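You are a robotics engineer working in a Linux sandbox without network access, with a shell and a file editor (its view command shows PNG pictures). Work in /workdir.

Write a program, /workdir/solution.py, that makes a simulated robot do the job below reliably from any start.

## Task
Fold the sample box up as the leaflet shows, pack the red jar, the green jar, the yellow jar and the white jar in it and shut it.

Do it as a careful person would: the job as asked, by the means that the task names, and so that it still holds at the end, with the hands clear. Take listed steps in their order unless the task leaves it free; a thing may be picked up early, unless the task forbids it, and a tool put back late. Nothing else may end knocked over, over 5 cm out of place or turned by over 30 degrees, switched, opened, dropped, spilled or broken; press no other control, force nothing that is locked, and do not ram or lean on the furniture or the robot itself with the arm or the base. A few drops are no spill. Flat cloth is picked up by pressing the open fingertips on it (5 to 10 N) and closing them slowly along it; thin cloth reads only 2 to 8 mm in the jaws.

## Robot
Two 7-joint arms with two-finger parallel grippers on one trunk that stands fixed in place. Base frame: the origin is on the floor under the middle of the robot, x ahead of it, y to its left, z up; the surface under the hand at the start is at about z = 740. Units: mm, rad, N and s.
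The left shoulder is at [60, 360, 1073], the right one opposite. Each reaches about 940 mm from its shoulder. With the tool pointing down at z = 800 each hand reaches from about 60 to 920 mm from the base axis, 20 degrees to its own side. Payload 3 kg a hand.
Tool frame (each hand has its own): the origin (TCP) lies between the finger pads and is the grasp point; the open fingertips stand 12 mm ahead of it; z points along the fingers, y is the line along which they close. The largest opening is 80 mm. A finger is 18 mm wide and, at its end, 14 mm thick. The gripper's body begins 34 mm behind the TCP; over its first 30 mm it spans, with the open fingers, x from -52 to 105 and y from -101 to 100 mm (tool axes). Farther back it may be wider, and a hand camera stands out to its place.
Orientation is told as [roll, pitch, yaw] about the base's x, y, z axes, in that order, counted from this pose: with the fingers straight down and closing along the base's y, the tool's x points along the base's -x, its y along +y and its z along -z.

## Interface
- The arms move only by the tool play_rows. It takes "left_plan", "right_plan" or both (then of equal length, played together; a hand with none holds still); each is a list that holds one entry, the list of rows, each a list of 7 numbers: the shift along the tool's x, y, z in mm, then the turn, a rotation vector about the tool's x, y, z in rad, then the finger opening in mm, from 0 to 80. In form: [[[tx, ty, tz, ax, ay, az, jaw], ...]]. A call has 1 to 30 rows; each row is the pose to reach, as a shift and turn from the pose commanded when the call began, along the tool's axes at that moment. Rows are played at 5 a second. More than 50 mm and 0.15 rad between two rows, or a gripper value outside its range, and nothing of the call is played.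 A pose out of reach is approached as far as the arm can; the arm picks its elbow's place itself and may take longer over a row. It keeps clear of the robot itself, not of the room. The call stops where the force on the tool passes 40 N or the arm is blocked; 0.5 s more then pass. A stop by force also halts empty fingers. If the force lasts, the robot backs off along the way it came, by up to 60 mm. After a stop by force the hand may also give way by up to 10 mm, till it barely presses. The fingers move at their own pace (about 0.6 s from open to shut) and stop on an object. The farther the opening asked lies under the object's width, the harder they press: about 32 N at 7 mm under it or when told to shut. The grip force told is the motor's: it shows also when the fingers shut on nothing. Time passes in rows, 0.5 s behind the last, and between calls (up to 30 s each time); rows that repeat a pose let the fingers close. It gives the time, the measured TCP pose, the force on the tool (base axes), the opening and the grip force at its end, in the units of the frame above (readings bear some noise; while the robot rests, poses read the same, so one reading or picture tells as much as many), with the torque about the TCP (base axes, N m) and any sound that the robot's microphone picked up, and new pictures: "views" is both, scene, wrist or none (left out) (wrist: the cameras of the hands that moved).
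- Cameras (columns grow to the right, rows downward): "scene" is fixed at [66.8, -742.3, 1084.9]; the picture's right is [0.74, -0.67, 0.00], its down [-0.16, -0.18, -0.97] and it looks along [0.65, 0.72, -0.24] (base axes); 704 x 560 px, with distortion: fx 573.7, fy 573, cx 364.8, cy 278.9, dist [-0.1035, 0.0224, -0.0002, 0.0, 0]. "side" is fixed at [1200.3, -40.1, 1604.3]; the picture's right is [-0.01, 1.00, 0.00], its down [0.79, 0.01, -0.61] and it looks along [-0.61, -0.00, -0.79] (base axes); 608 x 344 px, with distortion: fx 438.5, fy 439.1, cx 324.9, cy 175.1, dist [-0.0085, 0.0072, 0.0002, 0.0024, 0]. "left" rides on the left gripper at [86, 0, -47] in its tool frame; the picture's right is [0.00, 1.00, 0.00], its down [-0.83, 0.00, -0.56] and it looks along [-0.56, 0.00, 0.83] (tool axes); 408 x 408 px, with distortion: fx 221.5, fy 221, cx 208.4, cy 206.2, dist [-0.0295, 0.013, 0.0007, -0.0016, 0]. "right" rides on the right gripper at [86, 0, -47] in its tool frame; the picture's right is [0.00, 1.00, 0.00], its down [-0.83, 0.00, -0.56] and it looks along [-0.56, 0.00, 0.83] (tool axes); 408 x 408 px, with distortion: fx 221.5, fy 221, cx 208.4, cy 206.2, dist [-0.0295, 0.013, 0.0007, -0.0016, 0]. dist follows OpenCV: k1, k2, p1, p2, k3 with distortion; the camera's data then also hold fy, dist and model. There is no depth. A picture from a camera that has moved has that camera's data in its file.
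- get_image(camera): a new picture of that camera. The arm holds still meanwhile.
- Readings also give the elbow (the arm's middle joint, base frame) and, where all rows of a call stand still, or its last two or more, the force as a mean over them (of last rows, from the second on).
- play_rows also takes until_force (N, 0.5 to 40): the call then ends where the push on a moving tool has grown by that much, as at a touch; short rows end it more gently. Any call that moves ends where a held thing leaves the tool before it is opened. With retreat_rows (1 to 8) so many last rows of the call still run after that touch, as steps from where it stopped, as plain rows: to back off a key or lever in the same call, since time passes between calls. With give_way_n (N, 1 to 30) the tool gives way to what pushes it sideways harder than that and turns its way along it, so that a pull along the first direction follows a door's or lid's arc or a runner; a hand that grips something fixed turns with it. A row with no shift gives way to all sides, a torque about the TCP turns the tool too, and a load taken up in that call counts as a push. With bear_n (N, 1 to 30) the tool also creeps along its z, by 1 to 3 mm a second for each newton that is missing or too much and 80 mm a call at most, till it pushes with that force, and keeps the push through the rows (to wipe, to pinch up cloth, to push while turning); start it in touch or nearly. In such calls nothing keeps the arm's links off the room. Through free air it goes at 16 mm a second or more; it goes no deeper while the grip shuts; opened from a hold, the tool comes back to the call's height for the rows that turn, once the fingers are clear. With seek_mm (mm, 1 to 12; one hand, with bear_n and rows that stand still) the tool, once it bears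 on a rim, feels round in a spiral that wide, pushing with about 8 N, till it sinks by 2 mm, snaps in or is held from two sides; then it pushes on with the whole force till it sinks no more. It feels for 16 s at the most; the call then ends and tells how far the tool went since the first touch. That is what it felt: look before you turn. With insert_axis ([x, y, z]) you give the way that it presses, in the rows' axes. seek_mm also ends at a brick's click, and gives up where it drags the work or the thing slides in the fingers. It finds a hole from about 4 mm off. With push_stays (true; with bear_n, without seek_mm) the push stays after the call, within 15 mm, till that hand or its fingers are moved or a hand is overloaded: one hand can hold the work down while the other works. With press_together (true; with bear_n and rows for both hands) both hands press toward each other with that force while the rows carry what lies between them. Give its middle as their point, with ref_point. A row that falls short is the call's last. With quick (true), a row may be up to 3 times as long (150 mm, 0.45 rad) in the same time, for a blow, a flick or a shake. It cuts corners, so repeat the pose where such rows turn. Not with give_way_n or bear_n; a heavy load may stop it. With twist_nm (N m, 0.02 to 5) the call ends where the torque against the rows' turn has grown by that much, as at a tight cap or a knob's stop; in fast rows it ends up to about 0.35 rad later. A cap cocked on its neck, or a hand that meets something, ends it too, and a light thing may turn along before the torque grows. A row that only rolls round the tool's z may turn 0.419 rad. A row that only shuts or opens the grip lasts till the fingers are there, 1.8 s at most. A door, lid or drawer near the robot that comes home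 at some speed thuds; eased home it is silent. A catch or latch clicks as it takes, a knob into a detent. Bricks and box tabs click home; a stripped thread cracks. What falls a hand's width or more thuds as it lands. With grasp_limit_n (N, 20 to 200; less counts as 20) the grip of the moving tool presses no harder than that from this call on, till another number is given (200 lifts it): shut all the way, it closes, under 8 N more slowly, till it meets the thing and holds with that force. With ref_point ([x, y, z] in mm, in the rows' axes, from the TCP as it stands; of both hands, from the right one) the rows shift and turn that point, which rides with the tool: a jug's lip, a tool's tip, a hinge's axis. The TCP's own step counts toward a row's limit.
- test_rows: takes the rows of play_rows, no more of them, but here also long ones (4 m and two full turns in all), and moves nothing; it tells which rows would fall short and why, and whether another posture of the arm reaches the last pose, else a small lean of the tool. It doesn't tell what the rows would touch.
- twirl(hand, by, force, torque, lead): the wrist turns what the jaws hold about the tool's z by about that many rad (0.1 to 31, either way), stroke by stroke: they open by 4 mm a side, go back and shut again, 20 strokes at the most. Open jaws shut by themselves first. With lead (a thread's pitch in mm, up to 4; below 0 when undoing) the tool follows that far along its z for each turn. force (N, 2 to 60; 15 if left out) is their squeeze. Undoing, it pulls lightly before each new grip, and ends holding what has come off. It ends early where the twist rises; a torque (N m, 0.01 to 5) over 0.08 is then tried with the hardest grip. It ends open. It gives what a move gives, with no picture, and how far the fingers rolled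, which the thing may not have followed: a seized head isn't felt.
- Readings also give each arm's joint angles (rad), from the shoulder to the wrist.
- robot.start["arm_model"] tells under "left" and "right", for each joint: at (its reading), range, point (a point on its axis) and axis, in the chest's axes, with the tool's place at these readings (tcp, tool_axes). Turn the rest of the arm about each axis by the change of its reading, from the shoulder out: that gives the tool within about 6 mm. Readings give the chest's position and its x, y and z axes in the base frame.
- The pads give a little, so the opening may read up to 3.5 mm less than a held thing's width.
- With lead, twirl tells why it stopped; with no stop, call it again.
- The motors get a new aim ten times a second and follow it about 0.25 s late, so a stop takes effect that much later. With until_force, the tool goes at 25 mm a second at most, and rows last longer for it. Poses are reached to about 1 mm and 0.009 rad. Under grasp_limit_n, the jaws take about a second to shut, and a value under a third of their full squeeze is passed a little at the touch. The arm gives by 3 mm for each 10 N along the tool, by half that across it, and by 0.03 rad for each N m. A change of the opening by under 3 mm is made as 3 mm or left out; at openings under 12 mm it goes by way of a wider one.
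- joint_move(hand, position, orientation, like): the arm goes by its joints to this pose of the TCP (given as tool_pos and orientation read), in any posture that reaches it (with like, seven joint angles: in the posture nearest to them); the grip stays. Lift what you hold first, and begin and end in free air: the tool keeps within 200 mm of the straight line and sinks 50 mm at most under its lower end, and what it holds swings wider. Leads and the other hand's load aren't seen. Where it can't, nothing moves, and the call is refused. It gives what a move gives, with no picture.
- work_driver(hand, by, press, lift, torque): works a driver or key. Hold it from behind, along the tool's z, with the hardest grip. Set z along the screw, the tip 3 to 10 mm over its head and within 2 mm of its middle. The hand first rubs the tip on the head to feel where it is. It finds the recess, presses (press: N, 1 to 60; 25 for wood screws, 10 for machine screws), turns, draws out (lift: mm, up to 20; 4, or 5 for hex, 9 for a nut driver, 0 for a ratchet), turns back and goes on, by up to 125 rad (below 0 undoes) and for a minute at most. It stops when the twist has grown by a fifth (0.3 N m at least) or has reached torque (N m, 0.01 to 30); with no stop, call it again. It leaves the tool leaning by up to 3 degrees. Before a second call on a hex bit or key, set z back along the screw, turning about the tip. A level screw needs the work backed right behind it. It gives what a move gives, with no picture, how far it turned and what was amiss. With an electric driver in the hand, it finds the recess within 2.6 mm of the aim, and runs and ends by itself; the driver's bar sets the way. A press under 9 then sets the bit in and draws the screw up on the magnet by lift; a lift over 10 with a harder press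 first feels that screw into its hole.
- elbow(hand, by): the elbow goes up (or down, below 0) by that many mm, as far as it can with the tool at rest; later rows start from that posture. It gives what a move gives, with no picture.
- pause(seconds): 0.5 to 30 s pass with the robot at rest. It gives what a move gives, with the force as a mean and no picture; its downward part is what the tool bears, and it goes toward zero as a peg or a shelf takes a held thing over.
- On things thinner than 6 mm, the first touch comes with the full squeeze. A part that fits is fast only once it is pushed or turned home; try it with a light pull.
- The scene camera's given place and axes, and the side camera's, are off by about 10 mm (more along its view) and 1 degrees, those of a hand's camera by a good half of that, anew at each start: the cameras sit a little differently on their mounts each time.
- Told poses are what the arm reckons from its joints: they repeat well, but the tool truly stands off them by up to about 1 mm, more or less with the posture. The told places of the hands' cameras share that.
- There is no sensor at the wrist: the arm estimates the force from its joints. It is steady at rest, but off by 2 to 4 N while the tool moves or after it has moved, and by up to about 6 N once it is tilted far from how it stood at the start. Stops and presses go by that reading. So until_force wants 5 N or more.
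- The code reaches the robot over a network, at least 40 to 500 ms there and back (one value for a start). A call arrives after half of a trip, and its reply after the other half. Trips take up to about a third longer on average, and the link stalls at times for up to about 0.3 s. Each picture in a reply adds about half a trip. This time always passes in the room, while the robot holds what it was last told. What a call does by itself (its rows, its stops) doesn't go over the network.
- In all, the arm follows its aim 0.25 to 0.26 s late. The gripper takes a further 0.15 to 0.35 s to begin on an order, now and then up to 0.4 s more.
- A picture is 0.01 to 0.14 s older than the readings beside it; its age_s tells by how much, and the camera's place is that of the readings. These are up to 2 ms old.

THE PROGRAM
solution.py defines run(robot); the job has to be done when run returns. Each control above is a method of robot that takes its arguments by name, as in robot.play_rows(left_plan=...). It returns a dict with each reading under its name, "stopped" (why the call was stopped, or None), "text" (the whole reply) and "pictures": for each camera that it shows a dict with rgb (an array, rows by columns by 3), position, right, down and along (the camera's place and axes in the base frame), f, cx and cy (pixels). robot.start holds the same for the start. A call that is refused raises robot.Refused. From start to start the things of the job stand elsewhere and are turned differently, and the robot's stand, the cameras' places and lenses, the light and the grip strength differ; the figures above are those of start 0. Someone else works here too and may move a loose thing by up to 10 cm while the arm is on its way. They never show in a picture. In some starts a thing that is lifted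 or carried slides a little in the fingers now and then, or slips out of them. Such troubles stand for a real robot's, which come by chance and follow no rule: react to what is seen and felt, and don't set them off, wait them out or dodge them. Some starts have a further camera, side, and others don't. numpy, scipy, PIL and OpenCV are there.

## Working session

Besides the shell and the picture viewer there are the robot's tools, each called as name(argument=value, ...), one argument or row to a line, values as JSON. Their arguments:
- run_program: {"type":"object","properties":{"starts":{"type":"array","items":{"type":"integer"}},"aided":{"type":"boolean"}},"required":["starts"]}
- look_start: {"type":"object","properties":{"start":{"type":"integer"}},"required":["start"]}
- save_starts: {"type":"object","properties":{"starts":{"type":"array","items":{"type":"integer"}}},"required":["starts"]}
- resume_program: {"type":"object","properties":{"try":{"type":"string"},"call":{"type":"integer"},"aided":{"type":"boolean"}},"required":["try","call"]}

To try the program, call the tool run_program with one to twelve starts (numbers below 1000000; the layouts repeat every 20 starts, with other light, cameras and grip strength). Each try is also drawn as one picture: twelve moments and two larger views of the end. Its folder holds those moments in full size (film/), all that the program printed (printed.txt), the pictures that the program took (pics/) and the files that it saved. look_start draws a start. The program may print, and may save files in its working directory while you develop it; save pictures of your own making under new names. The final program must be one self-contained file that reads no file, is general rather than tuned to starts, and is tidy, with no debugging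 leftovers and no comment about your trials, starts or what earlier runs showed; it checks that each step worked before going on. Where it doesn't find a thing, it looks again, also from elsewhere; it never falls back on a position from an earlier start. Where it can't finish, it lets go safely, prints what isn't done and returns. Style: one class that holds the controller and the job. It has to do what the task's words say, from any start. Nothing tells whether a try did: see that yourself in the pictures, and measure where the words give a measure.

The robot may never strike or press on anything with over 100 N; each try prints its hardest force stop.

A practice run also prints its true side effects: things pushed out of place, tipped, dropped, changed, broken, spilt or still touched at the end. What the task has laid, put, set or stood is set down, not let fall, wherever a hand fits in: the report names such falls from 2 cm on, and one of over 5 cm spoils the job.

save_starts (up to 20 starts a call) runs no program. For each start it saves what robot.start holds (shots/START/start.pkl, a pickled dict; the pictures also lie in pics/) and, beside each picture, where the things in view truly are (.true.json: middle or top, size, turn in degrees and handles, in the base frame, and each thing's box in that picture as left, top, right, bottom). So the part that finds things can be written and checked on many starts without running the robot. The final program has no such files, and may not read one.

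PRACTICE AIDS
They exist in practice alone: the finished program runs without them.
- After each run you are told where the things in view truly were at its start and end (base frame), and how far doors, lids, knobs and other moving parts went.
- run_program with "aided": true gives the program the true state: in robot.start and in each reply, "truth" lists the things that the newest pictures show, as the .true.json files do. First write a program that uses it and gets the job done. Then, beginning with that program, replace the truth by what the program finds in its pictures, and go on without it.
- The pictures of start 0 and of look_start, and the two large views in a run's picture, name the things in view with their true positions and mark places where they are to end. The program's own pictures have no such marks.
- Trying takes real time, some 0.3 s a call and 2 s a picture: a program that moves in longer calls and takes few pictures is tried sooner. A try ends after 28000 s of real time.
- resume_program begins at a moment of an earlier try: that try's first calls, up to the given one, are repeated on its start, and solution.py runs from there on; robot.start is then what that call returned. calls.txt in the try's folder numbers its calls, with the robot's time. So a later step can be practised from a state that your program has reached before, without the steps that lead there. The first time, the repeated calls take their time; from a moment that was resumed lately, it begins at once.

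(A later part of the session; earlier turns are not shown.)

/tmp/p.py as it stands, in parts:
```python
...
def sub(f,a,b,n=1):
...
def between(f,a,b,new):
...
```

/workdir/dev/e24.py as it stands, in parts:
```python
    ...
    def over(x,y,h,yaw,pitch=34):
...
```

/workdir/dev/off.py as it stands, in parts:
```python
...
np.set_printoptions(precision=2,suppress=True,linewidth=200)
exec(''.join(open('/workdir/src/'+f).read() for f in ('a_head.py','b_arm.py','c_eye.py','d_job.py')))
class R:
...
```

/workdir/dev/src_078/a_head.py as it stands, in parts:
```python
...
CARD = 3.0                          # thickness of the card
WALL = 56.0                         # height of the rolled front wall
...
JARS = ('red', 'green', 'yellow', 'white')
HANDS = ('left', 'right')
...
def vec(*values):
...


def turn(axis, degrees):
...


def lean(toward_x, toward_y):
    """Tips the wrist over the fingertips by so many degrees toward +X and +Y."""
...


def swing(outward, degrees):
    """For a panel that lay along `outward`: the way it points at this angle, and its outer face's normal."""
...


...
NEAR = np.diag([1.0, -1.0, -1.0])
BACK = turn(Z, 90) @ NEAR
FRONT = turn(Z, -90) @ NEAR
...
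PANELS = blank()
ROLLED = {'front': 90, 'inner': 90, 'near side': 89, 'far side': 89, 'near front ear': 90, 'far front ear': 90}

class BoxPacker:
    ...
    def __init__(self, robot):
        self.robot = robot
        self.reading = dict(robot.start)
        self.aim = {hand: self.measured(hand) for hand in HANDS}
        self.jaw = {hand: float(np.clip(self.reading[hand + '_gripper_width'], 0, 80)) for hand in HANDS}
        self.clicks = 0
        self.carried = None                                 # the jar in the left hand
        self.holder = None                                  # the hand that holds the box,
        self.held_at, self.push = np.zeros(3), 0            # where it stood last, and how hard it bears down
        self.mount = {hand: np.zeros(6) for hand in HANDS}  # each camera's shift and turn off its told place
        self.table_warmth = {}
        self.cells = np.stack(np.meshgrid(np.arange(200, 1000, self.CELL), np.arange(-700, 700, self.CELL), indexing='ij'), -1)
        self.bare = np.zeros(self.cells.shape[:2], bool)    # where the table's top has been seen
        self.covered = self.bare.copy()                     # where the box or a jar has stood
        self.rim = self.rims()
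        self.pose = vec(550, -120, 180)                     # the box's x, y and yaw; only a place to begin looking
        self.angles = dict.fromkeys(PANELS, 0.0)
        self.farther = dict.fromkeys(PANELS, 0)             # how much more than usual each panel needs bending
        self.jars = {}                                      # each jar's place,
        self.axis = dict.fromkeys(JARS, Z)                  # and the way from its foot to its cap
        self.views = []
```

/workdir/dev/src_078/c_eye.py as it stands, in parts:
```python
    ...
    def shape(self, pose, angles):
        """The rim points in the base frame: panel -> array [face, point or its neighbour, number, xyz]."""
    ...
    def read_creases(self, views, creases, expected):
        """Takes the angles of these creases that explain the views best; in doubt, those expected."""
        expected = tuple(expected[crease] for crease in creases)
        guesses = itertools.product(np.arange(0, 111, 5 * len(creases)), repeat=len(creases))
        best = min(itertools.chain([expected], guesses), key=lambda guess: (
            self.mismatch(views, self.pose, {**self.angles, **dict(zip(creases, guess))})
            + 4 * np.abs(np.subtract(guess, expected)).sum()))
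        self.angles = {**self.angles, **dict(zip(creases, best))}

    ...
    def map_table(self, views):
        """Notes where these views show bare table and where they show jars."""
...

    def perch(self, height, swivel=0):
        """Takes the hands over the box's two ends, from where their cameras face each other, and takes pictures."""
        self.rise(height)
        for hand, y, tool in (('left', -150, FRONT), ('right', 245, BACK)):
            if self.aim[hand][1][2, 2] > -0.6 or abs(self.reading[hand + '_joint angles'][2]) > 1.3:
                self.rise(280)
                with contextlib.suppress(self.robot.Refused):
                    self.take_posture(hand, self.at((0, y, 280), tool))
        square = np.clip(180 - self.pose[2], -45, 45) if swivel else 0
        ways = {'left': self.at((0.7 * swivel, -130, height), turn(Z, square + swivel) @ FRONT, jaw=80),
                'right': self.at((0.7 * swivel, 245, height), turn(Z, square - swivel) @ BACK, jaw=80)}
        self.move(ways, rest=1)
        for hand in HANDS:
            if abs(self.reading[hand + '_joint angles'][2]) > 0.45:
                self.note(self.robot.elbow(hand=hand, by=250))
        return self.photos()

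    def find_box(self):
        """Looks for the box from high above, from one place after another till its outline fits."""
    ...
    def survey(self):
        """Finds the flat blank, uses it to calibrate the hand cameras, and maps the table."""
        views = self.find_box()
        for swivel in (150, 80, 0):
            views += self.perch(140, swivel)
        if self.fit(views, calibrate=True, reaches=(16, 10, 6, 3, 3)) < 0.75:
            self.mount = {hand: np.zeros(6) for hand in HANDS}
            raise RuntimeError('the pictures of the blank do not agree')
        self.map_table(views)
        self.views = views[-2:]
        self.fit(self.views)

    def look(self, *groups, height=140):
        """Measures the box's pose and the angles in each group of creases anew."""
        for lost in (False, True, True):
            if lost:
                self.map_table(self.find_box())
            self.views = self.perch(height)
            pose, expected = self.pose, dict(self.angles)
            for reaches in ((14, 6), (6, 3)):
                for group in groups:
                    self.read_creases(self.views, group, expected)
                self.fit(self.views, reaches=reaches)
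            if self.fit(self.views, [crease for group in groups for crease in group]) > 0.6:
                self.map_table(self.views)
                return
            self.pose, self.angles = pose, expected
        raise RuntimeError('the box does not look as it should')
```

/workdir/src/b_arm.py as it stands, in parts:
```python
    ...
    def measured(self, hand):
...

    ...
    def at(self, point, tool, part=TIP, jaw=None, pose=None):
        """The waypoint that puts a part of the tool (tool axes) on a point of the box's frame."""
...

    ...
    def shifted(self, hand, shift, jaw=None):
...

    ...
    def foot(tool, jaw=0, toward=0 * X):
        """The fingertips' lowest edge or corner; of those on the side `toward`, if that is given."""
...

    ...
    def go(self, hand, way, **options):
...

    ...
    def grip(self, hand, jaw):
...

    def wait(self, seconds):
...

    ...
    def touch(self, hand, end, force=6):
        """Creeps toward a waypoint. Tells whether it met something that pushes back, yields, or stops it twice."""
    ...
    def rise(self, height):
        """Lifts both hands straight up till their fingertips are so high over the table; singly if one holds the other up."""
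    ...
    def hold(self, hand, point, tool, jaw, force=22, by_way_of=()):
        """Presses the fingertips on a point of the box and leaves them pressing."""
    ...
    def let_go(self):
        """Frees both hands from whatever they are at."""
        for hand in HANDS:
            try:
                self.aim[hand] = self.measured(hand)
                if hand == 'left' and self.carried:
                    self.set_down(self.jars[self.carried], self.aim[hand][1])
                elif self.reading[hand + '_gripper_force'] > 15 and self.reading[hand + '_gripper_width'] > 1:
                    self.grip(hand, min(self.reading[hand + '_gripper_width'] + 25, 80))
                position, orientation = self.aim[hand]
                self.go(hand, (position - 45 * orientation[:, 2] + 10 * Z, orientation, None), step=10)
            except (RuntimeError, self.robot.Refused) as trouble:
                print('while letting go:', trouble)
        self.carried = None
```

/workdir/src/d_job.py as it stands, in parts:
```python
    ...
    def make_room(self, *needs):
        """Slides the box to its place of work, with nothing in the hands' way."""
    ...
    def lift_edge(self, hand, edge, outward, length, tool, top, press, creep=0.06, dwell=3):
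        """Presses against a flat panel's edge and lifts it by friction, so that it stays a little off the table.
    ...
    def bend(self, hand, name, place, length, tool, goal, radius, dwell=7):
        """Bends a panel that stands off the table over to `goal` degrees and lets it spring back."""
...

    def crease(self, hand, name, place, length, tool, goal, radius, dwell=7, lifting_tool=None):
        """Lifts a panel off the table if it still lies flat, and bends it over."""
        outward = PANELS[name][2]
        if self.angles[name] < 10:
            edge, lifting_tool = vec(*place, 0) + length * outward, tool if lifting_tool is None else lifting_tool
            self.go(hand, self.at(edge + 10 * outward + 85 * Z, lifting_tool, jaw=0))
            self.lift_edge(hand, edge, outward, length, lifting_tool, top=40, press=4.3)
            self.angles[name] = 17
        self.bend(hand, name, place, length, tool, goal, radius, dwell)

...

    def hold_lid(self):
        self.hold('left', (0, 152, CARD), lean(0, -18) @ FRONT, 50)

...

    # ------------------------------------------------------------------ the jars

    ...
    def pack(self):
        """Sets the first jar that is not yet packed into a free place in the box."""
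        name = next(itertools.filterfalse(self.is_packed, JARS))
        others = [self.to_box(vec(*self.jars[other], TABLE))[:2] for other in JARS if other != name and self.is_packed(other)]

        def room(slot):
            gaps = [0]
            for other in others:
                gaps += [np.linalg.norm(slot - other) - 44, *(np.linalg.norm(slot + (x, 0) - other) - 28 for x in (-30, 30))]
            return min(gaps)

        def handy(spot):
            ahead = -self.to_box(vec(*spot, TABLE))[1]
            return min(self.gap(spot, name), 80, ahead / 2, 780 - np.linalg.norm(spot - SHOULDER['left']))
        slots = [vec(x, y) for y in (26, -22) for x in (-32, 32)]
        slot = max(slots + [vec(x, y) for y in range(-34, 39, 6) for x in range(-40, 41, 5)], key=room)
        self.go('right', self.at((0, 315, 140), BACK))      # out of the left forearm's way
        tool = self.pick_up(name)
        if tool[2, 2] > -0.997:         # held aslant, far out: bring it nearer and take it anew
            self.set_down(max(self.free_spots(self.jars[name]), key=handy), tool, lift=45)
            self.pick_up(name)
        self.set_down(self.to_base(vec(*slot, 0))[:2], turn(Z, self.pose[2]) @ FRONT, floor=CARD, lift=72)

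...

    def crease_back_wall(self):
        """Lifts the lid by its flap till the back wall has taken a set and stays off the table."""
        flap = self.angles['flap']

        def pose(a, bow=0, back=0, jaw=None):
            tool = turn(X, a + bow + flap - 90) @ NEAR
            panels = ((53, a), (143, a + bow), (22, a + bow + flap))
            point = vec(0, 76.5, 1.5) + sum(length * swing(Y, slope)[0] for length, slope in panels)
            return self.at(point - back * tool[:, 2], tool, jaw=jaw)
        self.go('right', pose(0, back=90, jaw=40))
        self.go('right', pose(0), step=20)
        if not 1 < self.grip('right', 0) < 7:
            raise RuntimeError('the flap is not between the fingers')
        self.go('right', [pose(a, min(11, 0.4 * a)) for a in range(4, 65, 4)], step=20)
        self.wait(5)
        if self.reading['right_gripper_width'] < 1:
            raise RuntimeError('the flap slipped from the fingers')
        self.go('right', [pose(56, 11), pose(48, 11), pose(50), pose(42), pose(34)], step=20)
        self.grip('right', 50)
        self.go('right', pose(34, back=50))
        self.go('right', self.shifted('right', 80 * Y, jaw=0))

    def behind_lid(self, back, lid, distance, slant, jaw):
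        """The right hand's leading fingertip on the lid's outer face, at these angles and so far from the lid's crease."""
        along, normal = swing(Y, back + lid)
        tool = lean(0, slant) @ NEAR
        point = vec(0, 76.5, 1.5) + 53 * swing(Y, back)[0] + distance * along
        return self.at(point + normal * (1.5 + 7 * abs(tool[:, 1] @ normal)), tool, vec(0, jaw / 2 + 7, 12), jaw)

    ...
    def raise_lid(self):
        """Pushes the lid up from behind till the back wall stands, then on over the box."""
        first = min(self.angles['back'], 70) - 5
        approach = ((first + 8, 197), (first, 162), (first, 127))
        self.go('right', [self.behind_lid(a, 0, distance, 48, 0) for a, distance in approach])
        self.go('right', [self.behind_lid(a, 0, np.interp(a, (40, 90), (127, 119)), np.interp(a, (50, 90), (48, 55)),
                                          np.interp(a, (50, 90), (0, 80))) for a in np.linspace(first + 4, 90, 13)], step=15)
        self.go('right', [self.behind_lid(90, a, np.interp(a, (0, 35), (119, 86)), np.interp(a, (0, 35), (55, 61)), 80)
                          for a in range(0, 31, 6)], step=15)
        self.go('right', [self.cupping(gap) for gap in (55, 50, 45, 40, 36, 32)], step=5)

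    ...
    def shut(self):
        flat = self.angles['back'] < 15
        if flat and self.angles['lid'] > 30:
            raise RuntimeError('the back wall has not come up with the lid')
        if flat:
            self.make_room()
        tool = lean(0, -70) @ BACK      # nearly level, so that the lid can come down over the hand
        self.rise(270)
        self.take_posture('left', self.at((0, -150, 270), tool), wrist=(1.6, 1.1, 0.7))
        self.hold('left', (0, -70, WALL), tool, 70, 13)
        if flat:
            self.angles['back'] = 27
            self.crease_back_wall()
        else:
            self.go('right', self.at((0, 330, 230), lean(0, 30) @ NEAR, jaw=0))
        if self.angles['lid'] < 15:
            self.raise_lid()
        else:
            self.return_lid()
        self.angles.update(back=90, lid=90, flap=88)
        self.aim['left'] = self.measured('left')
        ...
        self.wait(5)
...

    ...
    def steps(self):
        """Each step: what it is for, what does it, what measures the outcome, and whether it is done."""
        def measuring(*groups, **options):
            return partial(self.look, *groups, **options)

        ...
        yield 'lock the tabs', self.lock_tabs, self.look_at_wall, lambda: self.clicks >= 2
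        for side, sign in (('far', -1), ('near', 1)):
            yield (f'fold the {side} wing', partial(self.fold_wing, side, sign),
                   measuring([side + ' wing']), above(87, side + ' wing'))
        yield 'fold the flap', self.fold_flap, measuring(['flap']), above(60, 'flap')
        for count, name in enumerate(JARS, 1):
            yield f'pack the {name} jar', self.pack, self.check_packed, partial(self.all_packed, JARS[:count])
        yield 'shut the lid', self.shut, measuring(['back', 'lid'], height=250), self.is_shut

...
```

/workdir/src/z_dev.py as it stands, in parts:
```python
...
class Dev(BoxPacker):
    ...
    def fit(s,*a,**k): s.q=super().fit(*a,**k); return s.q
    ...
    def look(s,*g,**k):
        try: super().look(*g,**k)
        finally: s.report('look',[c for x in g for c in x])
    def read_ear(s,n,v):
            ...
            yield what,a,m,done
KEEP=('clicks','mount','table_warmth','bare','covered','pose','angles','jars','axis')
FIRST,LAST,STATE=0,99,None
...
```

resume_program(
  try="081_start64",
  call=336,
  aided=true,
)

```text
start 64: the program ran to its end; ended at 828 s after 64 calls; force stops 0; side effects: none; picture: runs/082_start64/film.png
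truly, at the start (base frame, mm): sample box middle [493.0, -123.0, 741.0], turned -171.0 degrees; red jar middle [601.0, 144.0, 755.0], turned 68.0 degrees; sample box inside top [493.0, -124.0, 743.0], turned -171.0 degrees; green jar middle [733.0, 152.0, 755.0], turned -144.0 degrees; yellow jar middle [458.0, 145.0, 755.0], turned -33.0 degrees; white jar middle [527.0, 349.0, 755.0], turned -173.0 degrees; sample box left back ear middle [620.0, -207.0, 741.0], turned to 0.0 degrees (shut 90.0, open 0.0); sample box left side middle [605.0, -105.0, 741.0], turned to -0.0 degrees (shut 90.0, open 0.0); box leaflet middle [854.0, -175.0, 873.0], turned -107.0 degrees; sample box left lid wing middle [625.0, -309.0, 741.0], turned to 0.0 degrees (shut 90.0, open 0.0); sample box back wall middle [509.0, -225.0, 741.0], turned to -0.0 degrees (shut 90.0, open 0.0); sample box left front ear middle [589.0, -4.0, 741.0], turned to -0.0 degrees (shut 90.0, open 0.0); sample box lid middle [524.0, -322.0, 741.0], turned to 0.0 degrees (shut 90.0, open 0.0); sample box front wall middle [477.0, -21.0, 741.0], turned to -0.0 degrees (shut 90.0, open 0.0); sample box wall top middle [473.0, 9.0, 741.0], turned to -0.0 degrees (shut 90.0, open 0.0); sample box right back ear middle [397.0, -241.0, 741.0], turned to 0.0 degrees (shut 90.0, open 0.0)
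truly, at the end (base frame, mm): sample box middle [477.0, -129.0, 741.0], turned -179.0 degrees; red jar middle [601.0, 144.0, 755.0], turned 68.0 degrees; sample box inside top [477.0, -130.0, 743.0], turned -179.0 degrees; green jar middle [733.0, 152.0, 755.0], turned -144.0 degrees; yellow jar middle [458.0, 145.0, 755.0], turned -33.0 degrees; white jar middle [527.0, 349.0, 755.0], turned -173.0 degrees; sample box lid flap middle [481.0, -362.0, 869.0], turned to 74.4 degrees (shut 90.0, open 0.0); sample box lid middle [480.0, -310.0, 808.0], turned to 6.3 degrees (shut 90.0, open 0.0); sample box right lid wing middle [399.0, -303.0, 826.0], turned to 93.7 degrees (shut 90.0, open 0.0); sample box left lid wing middle [562.0, -300.0, 826.0], turned to 89.9 degrees (shut 90.0, open 0.0); sample box wall top middle [475.0, -55.0, 795.0], turned to 88.3 degrees (shut 90.0, open 0.0); sample box front wall middle [475.0, -52.0, 768.0], turned to 89.5 degrees (shut 90.0, open 0.0); sample box inner wall middle [475.0, -59.0, 769.0], turned to 91.0 degrees (shut 90.0, open 0.0); sample box left front ear middle [533.0, -54.0, 768.0], turned to 89.6 degrees (shut 90.0, open 0.0); sample box right front ear middle [418.0, -56.0, 768.0], turned to 89.6 degrees (shut 90.0, open 0.0); sample box left side middle [564.0, -127.0, 768.0], turned to 89.1 degrees (shut 90.0, open 0.0)
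truly, parts that move: sample box left back ear turns from 90 (shut) to 0 (open) degrees: 0 at the start, 0 to 87.9 on the way, 87 at the end; sample box left side turns from 90 (shut) to 0 (open) degrees: -0 at the start, -0 to 89.2 on the way, 89.1 at the end; sample box left lid wing turns from 90 (shut) to 0 (open) degrees: 0 at the start, 0 to 151.9 on the way, 89.9 at the end; sample box back wall turns from 90 (shut) to 0 (open) degrees: -0 at the start, -0 to 32.5 on the way, 28.5 at the end; sample box left front ear turns from 90 (shut) to 0 (open) degrees: -0 at the start, -0 to 90.6 on the way, 89.6 at the end; sample box lid turns from 90 (shut) to 0 (open) degrees: 0 at the start, 0 to 28.1 on the way, 6.3 at the end; sample box front wall turns from 90 (shut) to 0 (open) degrees: -0 at the start, -0 to 90.5 on the way, 89.5 at the end; sample box wall top turns from 90 (shut) to 0 (open) degrees: -0 at the start, -0 to 88.4 on the way, 88.3 at the end
```

```bash
cd /workdir && cat runs/082_start64/log.txt | cut -c1-220; ls runs/082_start64/pics | grep png
```

```text
[7 690s] held bw=29.7 lid=4.7 lf=19.8 llw=0.2 rlw=0.2 L(1.9,157.2,16.8)F(3,-7,22)w49.9 R(1.4,245.5,262.4)F(-2,-1,-2)w77.6
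[8 690s] held bw=29.7 lid=4.7 lf=19.8 llw=0.2 rlw=0.2 L(1.9,157.2,16.8)F(3,-7,22)w49.9 R(1.4,245.5,262.4)F(-2,-1,-2)w77.6
[8 690s] box(-0.2,16.3,49.0) tilt34
[27 740s] far bw=29.7 lid=4.6 lf=19.7 llw=89.9 rlw=0.2 L(1.7,157.4,17.1)F(3,-2,21)w49.9 R(-116.5,238.4,89.6)F(-2,0,-3)w0.0
[46 788s] near bw=29.7 lid=4.6 lf=19.7 llw=89.9 rlw=93.8 L(1.4,157.4,16.9)F(-2,-1,22)w50.3 R(117.7,238.7,89.8)F(-1,1,-3)w0.0
[56 814s] flap bw=29.7 lid=4.5 lf=74.4 llw=89.9 rlw=93.7 L(1.5,157.5,16.9)F(-2,-2,22)w50.3 R(-0.5,314.9,76.2)F(-2,-1,-3)w0.0
[59 820s] released bw=28.5 lid=6.3 lf=74.4 llw=89.9 rlw=93.7 L(-0.1,127.6,63.3)F(0,0,1)w50.3 R(-2.5,330.5,210.6)F(-1,1,-3)w0.0
[59 820s] box(1.0,1.0,1.0) tilt0
[64 827s] look q0.98 (477,-128,181) err(0.1,-1.2)y0.4 bac=24/28 lid=13/6 fw=89/90 nw=94/94 fla=19/74
[64 827s] end
388_right.png
391_left.png
396_scene.png
397_left.png
417_scene.png
437_scene.png
447_scene.png
450_left.png
454_left.png
455_right.png
```

```bash
cd /workdir && python3 - <<'E'
import cv2,numpy as np
d='runs/082_start64/pics/'
a=[cv2.imread(d+f) for f in ('396_scene.png','447_scene.png')]
b=[cv2.imread(d+f) for f in ('397_left.png','454_left.png','455_right.png')]
print([x.shape for x in a+b])
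top=np.hstack([cv2.resize(x,(612,int(612*x.shape[0]/x.shape[1]))) for x in a]); bot=np.hstack([cv2.resize(x,(408,int(408*x.shape[0]/x.shape[1]))) for x in b])
cv2.imwrite('/tmp/m1.png',np.vstack([top,bot]))
E
```

```text
[(560, 704, 3), (560, 704, 3), (408, 408, 3), (408, 408, 3), (408, 408, 3)]
```

View /tmp/m1.png

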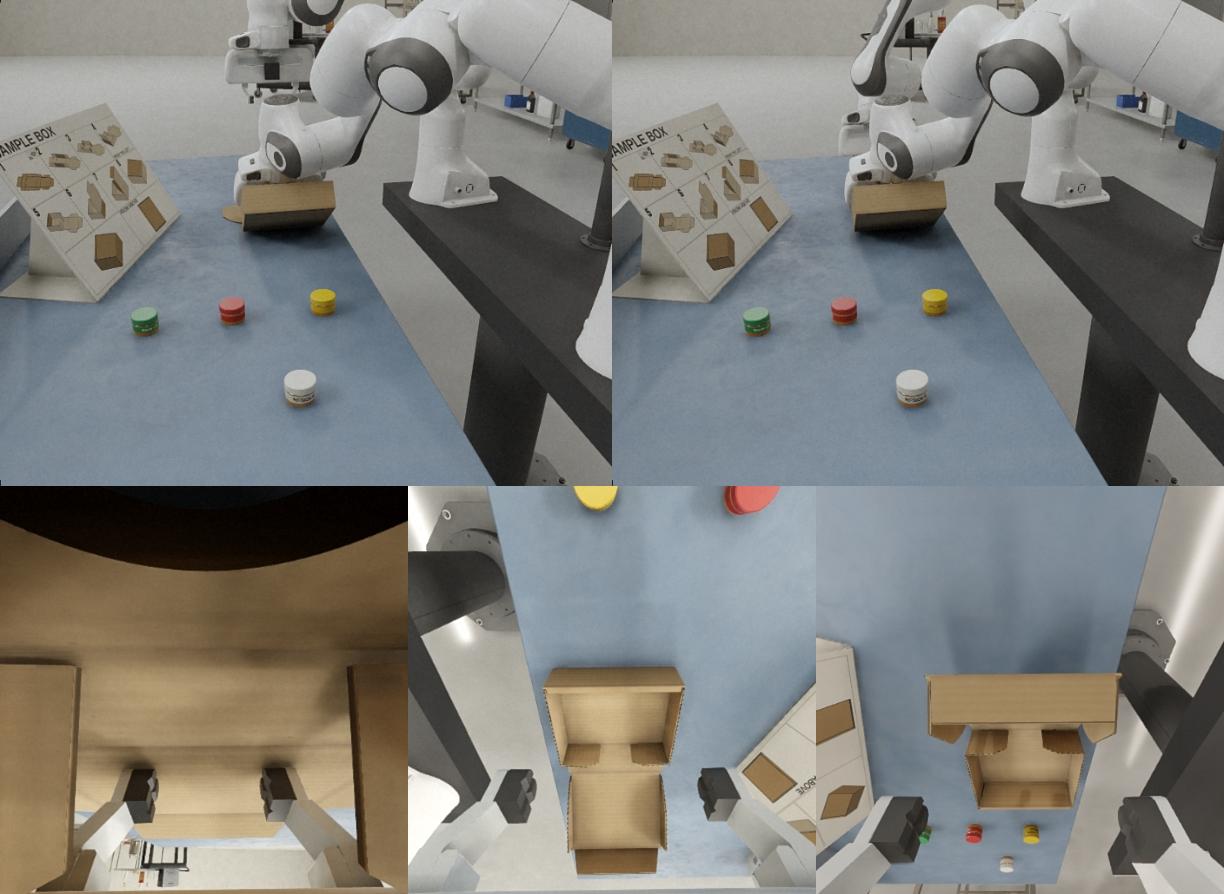

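```bash
cd /workdir && python3 - <<'E'
import sys; sys.path.insert(0,'/tmp')
from p import *
sub('a_head.py',"""        self.jars = {}  ""","""        self.lid_lifted = False
        self.jars = {}  """)
sub('b_arm.py',"""        for hand in HANDS:
            try:
                self.aim[hand] = self.measured(hand)
                if hand == 'left' and self.carried:""","""        for hand in sorted(HANDS, key=lambda hand: hand == self.holder):
            try:
                self.aim[hand] = self.measured(hand)
                if hand == 'left' and self.carried:""")
# perception
sub('c_eye.py',"""        expected = tuple(expected[crease] for crease in creases)
        guesses = itertools.product(np.arange(0, 111, 5 * len(creases)), repeat=len(creases))
        best = min(itertools.chain([expected], guesses), key""","""        expected, fitted = ([angles[crease] for crease in creases] for angles in (expected, self.angles))
        guesses = itertools.product(np.arange(0, 111, 5 * len(creases)), repeat=len(creases))
        best = min(itertools.chain([expected, fitted], guesses), key""")
sub('c_eye.py','''    def perch(self, height, swivel=0):
        """Takes the hands over the box's two ends, from where their cameras face each other, and takes pictures."""
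        self.rise(height)
''','''    def perch(self, swivel=0):
        """Takes the hands over the box's two ends, from where their cameras face each other, and takes pictures."""
        height, lid_end = (250, 200) if self.lid_lifted else (140, 245)
        self.rise(height)
''')
sub('c_eye.py',"(0.7 * swivel, 245, height)","(0.7 * swivel, lid_end, height)")
sub('c_eye.py',"self.perch(140, swivel)","self.perch(swivel)")
between('c_eye.py',"    def look(self, *groups","            if self.fit(self.views, [crease for",'''    def look(self, *groups):
        """Measures the box's pose and the angles in each group of creases anew; those of a lifted lid always."""
        sagging = ['back', 'lid'] * self.lid_lifted
        groups = (sagging, *groups) if sagging else groups
        for lost in (False, True, True):
            if lost:
                self.map_table(self.find_box())
            self.views = self.perch()
            pose, expected = self.pose, dict(self.angles)
            for reaches in ((14, 6), (6, 3)):
                for group in groups:
                    self.read_creases(self.views, group, expected)
                self.fit(self.views, sagging, reaches=reaches)
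''')
# job
between('d_job.py',"    def crease(self","        self.bend(hand, name, place, length, tool, goal, radius, dwell)",'''    def crease(self, hand, name, place, length, tool, goal, radius, dwell=7):
        """Lifts a panel off the table if it still lies flat, and bends it over."""
        outward = PANELS[name][2]
        if self.angles[name] < 10:
            edge = vec(*place, 0) + length * outward
            self.go(hand, self.at(edge + 10 * outward + 85 * Z, tool, jaw=0))
            self.lift_edge(hand, edge, outward, length, tool, top=40, press=4.3)
            self.angles[name] = 17
''')
between('d_job.py',"    def hold_lid(self):","    # ------------------------------------------------------------------ the jars",'''    def lid_slope(self):
        """The angle of the line from the back wall's crease to the lid's end."""
        return self.angles['back'] + 0.73 * self.angles['lid']

    def hold_lid(self):
        """Presses the lid on the table; if the back wall is up, the box rocks back for it. Gives the hand's way back."""
        tool = lean(0, -18) @ FRONT
        arc = [vec(0, 76.5, CARD) + 75.5 * swing(Y, a)[0] for a in np.arange(self.angles['back'] + 19, 5, -4)]
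        self.hold('left', (0, 152, CARD), tool, 50, by_way_of=arc)
        return [self.at(point, tool, self.foot(tool, 50)) for point in reversed(arc)]

    def lift_flap(self):
        self.go('right', [self.at((0, 335, 120), lean(0, 10) @ BACK, jaw=0), self.at((0, 327, 85), NEAR)])
        self.lift_edge('right', vec(0, 317, 0), Y, 44.5, NEAR, top=46, press=4.3)
        self.angles['flap'] = 19

    def flap_edge(self, back, lid, flap):
        """Where the flap's free edge is at these angles of the back wall, the lid and the flap."""
        slopes = np.cumsum([back, lid, flap])
        return vec(0, 76.5, CARD / 2) + sum(length * swing(Y, a)[0] for length, a in zip((53, 143, 44.7), slopes))

    def at_flap(self, angles, depth, jaw, slant=None):
        """The right hand with the flap's edge so deep between its fingers; if they are open, lying on the lower one."""
        tool = lean(0, 90 - sum(angles) if slant is None else slant) @ NEAR
        underside = self.flap_edge(*angles) + CARD / 2 * swing(Y, sum(angles))[1] * (jaw > 0)
        return self.at(underside, tool, vec(0, -jaw / 2, 12 - depth), jaw)

    def scoop_flap(self):
        """Gets one finger under the flap's edge, lifts till the flap lies along it, and shuts the fingers on the flap."""
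        start = vec(*(self.angles[crease] for crease in ('back', 'lid', 'flap')))
        depth = min(self.flap_edge(*start)[2] - 7, 14)
        position, orientation, _ = self.at_flap(start, depth, 80, slant=20)
        outward = turn(Z, self.pose[2]) @ Y
        self.go('right', [(position + 9 * outward + up * Z, orientation, 80) for up in (70, 20)])
        self.go('right', (position + 9 * outward, orientation, None), step=6)
        if self.lid_slope() < 3:
            if not self.touch('right', (position - 8 * outward, orientation, None)):
                raise RuntimeError("the flap's edge was not felt")
            self.pose = self.pose + outward * ((self.aim['right'][0] - position) @ outward + 1)
        self.lid_lifted = True
        end = np.maximum(start + (0, 0, 9), (18, 13, 28))
        self.go('right', [self.at_flap(start + (end - start) * (f, f, 0.4 + 0.6 * f), depth, 80, slant=20 + 10 * f)
                          for f in np.linspace(0.1, 1, 5)], step=10)
        self.go('right', [self.at_flap(end, 33, jaw) for jaw in (80, 40, 3, 0)], step=10, rest=3)
        if not 1 < self.reading['right_gripper_width'] < 7:
            raise RuntimeError('the flap is not between the fingers')
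        return end[0] + 0.73 * end[1]

    def raise_back_wall(self):
        """Draws the lid up by its flap till the back wall stands against the ears, and eases it back."""
        self.make_room(LID_ROOM)
        if self.lid_slope() < 3 and self.angles['flap'] < 13:
            self.hold_lid()
            self.lift_flap()
            self.look(['flap'])
            if self.angles['flap'] < 13:
                raise RuntimeError('the flap has stayed on the table')
        self.hold('left', (0, -73, WALL), lean(0, -30) @ FRONT, 70, 25)
        first = self.scoop_flap()
        self.go('right', [self.at_flap((a, 0, np.interp(a, (27, 107), (31, -6))), np.interp(a, (27, 60), (34, 30)), 0)
                          for a in np.linspace(first + 5, 107, 16)], step=15)      # drawn taut, so that the lid bends little
        self.wait(3)
        if self.reading['right_gripper_width'] < 1:
            raise RuntimeError('the flap slipped from the fingers')
        self.go('right', [self.at_flap((a, 0, np.interp(a, (42, 107), (50, -6))), 34, 0) for a in range(102, 41, -6)], step=20)
        self.grip('right', 50)
        self.go('right', self.shifted('right', 50 * Z))
        self.angles.update(back=34, lid=9, flap=20)

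    def unfolded_edges(self):
        return [name for name, least in (('far wing', 87), ('near wing', 87), ('flap', 60)) if self.angles[name] <= least]

    def fold_edges(self):
        """Folds the wings and the flap in, with the table backing the lid."""
        tool, names = lean(0, 20) @ BACK, self.unfolded_edges()
        self.make_room(LID_ROOM)
        way_back = self.hold_lid()
        for name, sign in (('far wing', -1), ('near wing', 1)):
            if name in names:
                self.crease('right', name, (sign * 82, 243), 45.5, tool, 158, 32)
        if 'flap' in names:
            if self.angles['flap'] < 10:
                self.lift_flap()
            self.bend('right', 'flap', (0, 272.5), 44.5, tool, 122, 33)
        self.go('right', self.at((0, 330, 200), BACK))
        self.go('left', way_back, step=6)

''')
sub('a_head.py',"""ROLLED = {""","""LID_ROOM = (236, 205, 305)      # what the work on the far wing needs of the table
ROLLED = {""")
sub('d_job.py',"self.go('right', self.at((0, 315, 140), BACK))      #","self.go('right', self.at((0, 325, 170), BACK))      #")
between('d_job.py',"    def crease_back_wall(self):","    def behind_lid(","")
sub('d_job.py',"first = min(self.angles['back'], 70) - 5","first = np.clip(self.lid_slope() - 9, 17, 65)")
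between('d_job.py',"        flat = self.angles['back'] < 15","        tool = lean(0, -70) @ BACK","""        creased = self.angles['lid'] > 26       # by an earlier try
        if not creased:
            self.make_room()
""")
between('d_job.py',"        if flat:\n            self.angles['back'] = 27","        self.angles.update(back=90, lid=90, flap=88)","""        self.go('right', self.at((0, 330, 230), lean(0, 30) @ NEAR, jaw=0))
        (self.return_lid if creased else self.raise_lid)()
""")
sub('d_job.py',"""        def measuring(*groups, **options):
            return partial(self.look, *groups, **options)""","""        def measuring(*groups):
            return partial(self.look, *groups)""")
between('d_job.py',"        for side, sign in (('far', -1), ('near', 1)):\n            yield (f'fold the {side} wing'","        for count, name in enumerate(JARS, 1):","""        yield 'raise the back wall', self.raise_back_wall, measuring(['flap']), lambda: self.lid_slope() > 30
        yield ('fold the wings and the flap in', self.fold_edges,
               measuring(['far wing'], ['near wing'], ['flap']), lambda: not self.unfolded_edges())
""")
sub('d_job.py',"self.shut, measuring(['back', 'lid'], height=250), self.is_shut","self.shut, self.look, self.is_shut")
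sub('z_dev.py',"[c for x in g for c in x])","[c for x in g for c in x]+['back','lid']*s.lid_lifted)")
sub('z_dev.py',"'jars','axis')","'jars','axis','lid_lifted')")
E
dev/mk 11 99 runs/076_start64/state_264.pkl; awk 'length>128' src/[a-d]*.py
```

```text
(no output)
```

resume_program(
  try="076_start64",
  call=264,
  aided=true,
)

```text
start 64: the program ran to its end; ended at 854 s after 129 calls; force stops 3, the hardest at 60 N; side effects: none; picture: runs/083_start64/film.png
truly, at the start (base frame, mm): sample box middle [493.0, -123.0, 741.0], turned -171.0 degrees; red jar middle [601.0, 144.0, 755.0], turned 68.0 degrees; sample box inside top [493.0, -124.0, 743.0], turned -171.0 degrees; green jar middle [733.0, 152.0, 755.0], turned -144.0 degrees; yellow jar middle [458.0, 145.0, 755.0], turned -33.0 degrees; white jar middle [527.0, 349.0, 755.0], turned -173.0 degrees; sample box left back ear middle [620.0, -207.0, 741.0], turned to 0.0 degrees (shut 90.0, open 0.0); sample box left side middle [605.0, -105.0, 741.0], turned to -0.0 degrees (shut 90.0, open 0.0); box leaflet middle [854.0, -175.0, 873.0], turned -107.0 degrees; sample box left lid wing middle [625.0, -309.0, 741.0], turned to 0.0 degrees (shut 90.0, open 0.0); sample box back wall middle [509.0, -225.0, 741.0], turned to -0.0 degrees (shut 90.0, open 0.0); sample box left front ear middle [589.0, -4.0, 741.0], turned to -0.0 degrees (shut 90.0, open 0.0); sample box lid middle [524.0, -322.0, 741.0], turned to 0.0 degrees (shut 90.0, open 0.0); sample box front wall middle [477.0, -21.0, 741.0], turned to -0.0 degrees (shut 90.0, open 0.0); sample box wall top middle [473.0, 9.0, 741.0], turned to -0.0 degrees (shut 90.0, open 0.0); sample box right back ear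 middle [397.0, -241.0, 741.0], turned to 0.0 degrees (shut 90.0, open 0.0)
truly, at the end (base frame, mm): sample box middle [478.0, -143.0, 785.0], turned -179.0 degrees; red jar middle [601.0, 144.0, 755.0], turned 68.0 degrees; sample box inside top [478.0, -146.0, 785.0], turned -179.0 degrees; green jar middle [733.0, 152.0, 755.0], turned -144.0 degrees; yellow jar middle [458.0, 145.0, 755.0], turned -33.0 degrees; white jar middle [527.0, 349.0, 755.0], turned -173.0 degrees; sample box wall top middle [477.0, -113.0, 870.0], turned to 88.4 degrees (shut 90.0, open 0.0); sample box front wall middle [477.0, -95.0, 850.0], turned to 89.5 degrees (shut 90.0, open 0.0); sample box left side middle [565.0, -158.0, 807.0], turned to 89.1 degrees (shut 90.0, open 0.0); sample box left back ear middle [536.0, -220.0, 765.0], turned to 87.0 degrees (shut 90.0, open 0.0); sample box right side middle [391.0, -159.0, 807.0], turned to 89.1 degrees (shut 90.0, open 0.0); box leaflet middle [854.0, -175.0, 873.0], turned -107.0 degrees; sample box left lid wing middle [562.0, -333.0, 765.0], turned to 90.3 degrees (shut 90.0, open 0.0); sample box right back ear middle [421.0, -222.0, 765.0], turned to 86.0 degrees (shut 90.0, open 0.0); sample box back wall middle [479.0, -233.0, 741.0], turned to 34.3 degrees (shut 90.0, open 0.0)
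truly, parts that move: sample box left back ear turns from 90 (shut) to 0 (open) degrees: 0 at the start, 0 to 87.8 on the way, 87 at the end; sample box left side turns from 90 (shut) to 0 (open) degrees: -0 at the start, -0 to 89.2 on the way, 89.1 at the end; sample box left lid wing turns from 90 (shut) to 0 (open) degrees: 0 at the start, 0 to 152.4 on the way, 90.3 at the end; sample box back wall turns from 90 (shut) to 0 (open) degrees: -0 at the start, -0.1 to 36.9 on the way, 34.3 at the end; sample box left front ear turns from 90 (shut) to 0 (open) degrees: -0 at the start, -0 to 90.8 on the way, 89.6 at the end; sample box lid turns from 90 (shut) to 0 (open) degrees: 0 at the start, 0 to 18.7 on the way, 2.7 at the end; sample box front wall turns from 90 (shut) to 0 (open) degrees: -0 at the start, -0 to 90.5 on the way, 89.5 at the end; sample box wall top turns from 90 (shut) to 0 (open) degrees: -0 at the start, -0 to 88.6 on the way, 88.4 at the end
fold the wings and the flap in: a hand ran into something
fold the wings and the flap in: a hand ran into something
fold the wings and the flap in: a hand ran into something
Not done: fold the wings and the flap in; pack the red jar; pack the green jar; pack the yellow jar; pack the white jar; shut the lid
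```

```bash
cd /workdir && cat runs/083_start64/log.txt | cut -c1-220; dev/G 083 45 | tail
```

```text
[0 547s] == raise the back wall 
[0 547s]   drag (474,-127,180)
[10 565s] look q0.96 (475,-127,180) err(0.0,-0.7)y0.1
[29 607s] look q0.96 (476,-127,180) err(0.2,-0.8)y0.1 fla=19/19
[52 668s] look q0.99 (477,-128,180) err(-0.8,-1.3)y0.2 bac=37/37 lid=5/5 fla=19/19
[52 668s] == fold the wings and the flap in 
[105 806s]   stop play<fold_edges<a stopped in row 3 (left hand): the force on the tool passed its limit at 40 N (the readings are from 
[105 807s]   TROUBLE a hand ran into something
[119 829s]   TEXT play<look_down<find_box<look ['right hand : row 7 (row 7: the arm is stretched; short by 7.0 mm and 0.0 rad)']
[120 834s]   TEXT play<look_down<find_box<look ['right hand : row 1 (row 1: the arm is stretched; short by 6.0 mm and 0.0 rad)']
[123 836s]   stop play<perch<look<look stopped in row 11 (left hand): the force on the tool passed its limit at 60 N (the readings are from
[123 836s]   TEXT play<perch<look<look ['left hand : row 11 (row 11: the arm would meet the other arm; short by 8.0 mm and 0.017 rad)']
[123 844s] look q0.51 (480,-286,358) err(6.7,-143.0)y177.0 tilt34 bac=37/34 lid=5/3 fw=92/90 nw=92/15 fla=69/73
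[123 844s]   TROUBLE a hand ran into something
[127 848s]   stop play<perch<look<look stopped in row 3 (left hand): the force on the tool passed its limit at 47 N (the readings are from 
[127 848s]   TEXT play<perch<look<look ['left hand : row 3 (row 3: the arm would meet the other arm; short by 11.0 mm and 0.017 rad)']
[127 850s] look q0.51 (480,-286,358) err(6.7,-143.0)y177.0 tilt34 bac=37/34 lid=5/3 fw=92/90 nw=92/15 fla=69/73
[127 850s]   TROUBLE a hand ran into something
[129 854s] end
083_start64 raise back wall 25(8,8)@24 q0.4/-0.1; fold wings and flap in -10(8,8)@127 q1.6/0.0
```

```bash
cd /workdir && ls src dev runs | head -120 && wc -l src/*
```

```text
dev:
G
L
LL
P
S
arm.py
clr.py
e1.py
e10.py
e11.py
e12.py
e13.py
e14.py
e15.py
e16.py
e17.py
e18.py
e19.py
e2.py
e20.py
e21.py
e22.py
e23.py
e24.py
e3.py
e4.py
e5.py
e6.py
e7.py
e8.py
e9.py
feas.py
final_078.py.txt
lay.py
lib.py
lifts.py
mk
mont.py
off.py
selfc.py
src_078
t_cal.py
t_out.py
vis.py
x

runs:
002_start2
003_start2
004_start2
005_start2
006_start2
007_start2
008_start2
009_start2
010_start2
011_start2
012_start2
013_start2
014_start2
015_start2
016_start2
017_start2
018_start2
019_start2
020_start2
021_start2
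022_start2
023_start2
024_start2
025_start2
026_start2
027_start2
028_start2
029_start2
030_start2
031_start2
032_start2
033_start2
034_start2
035_start2
036_start2
037_start2
038_start2
039_start10
039_start15
039_start4
040_start10
040_start2
041_start10
041_start2
041_start4
042_start10
043_start10
044_start4
045_start0
045_start1
045_start10
045_start3
045_start4
045_start5
045_start7
046_start7
047_start7
048_start4
048_start5
048_start6
048_start7
048_start8
048_start9
049_start11
049_start12
049_start13
049_start14
049_start16
049_start17
050_start16
051_start17
051_start20
  122 src/a_head.py
  212 src/b_arm.py
  379 src/c_eye.py
  739 src/d_job.py
   74 src/z_dev.py
 1526 total
```

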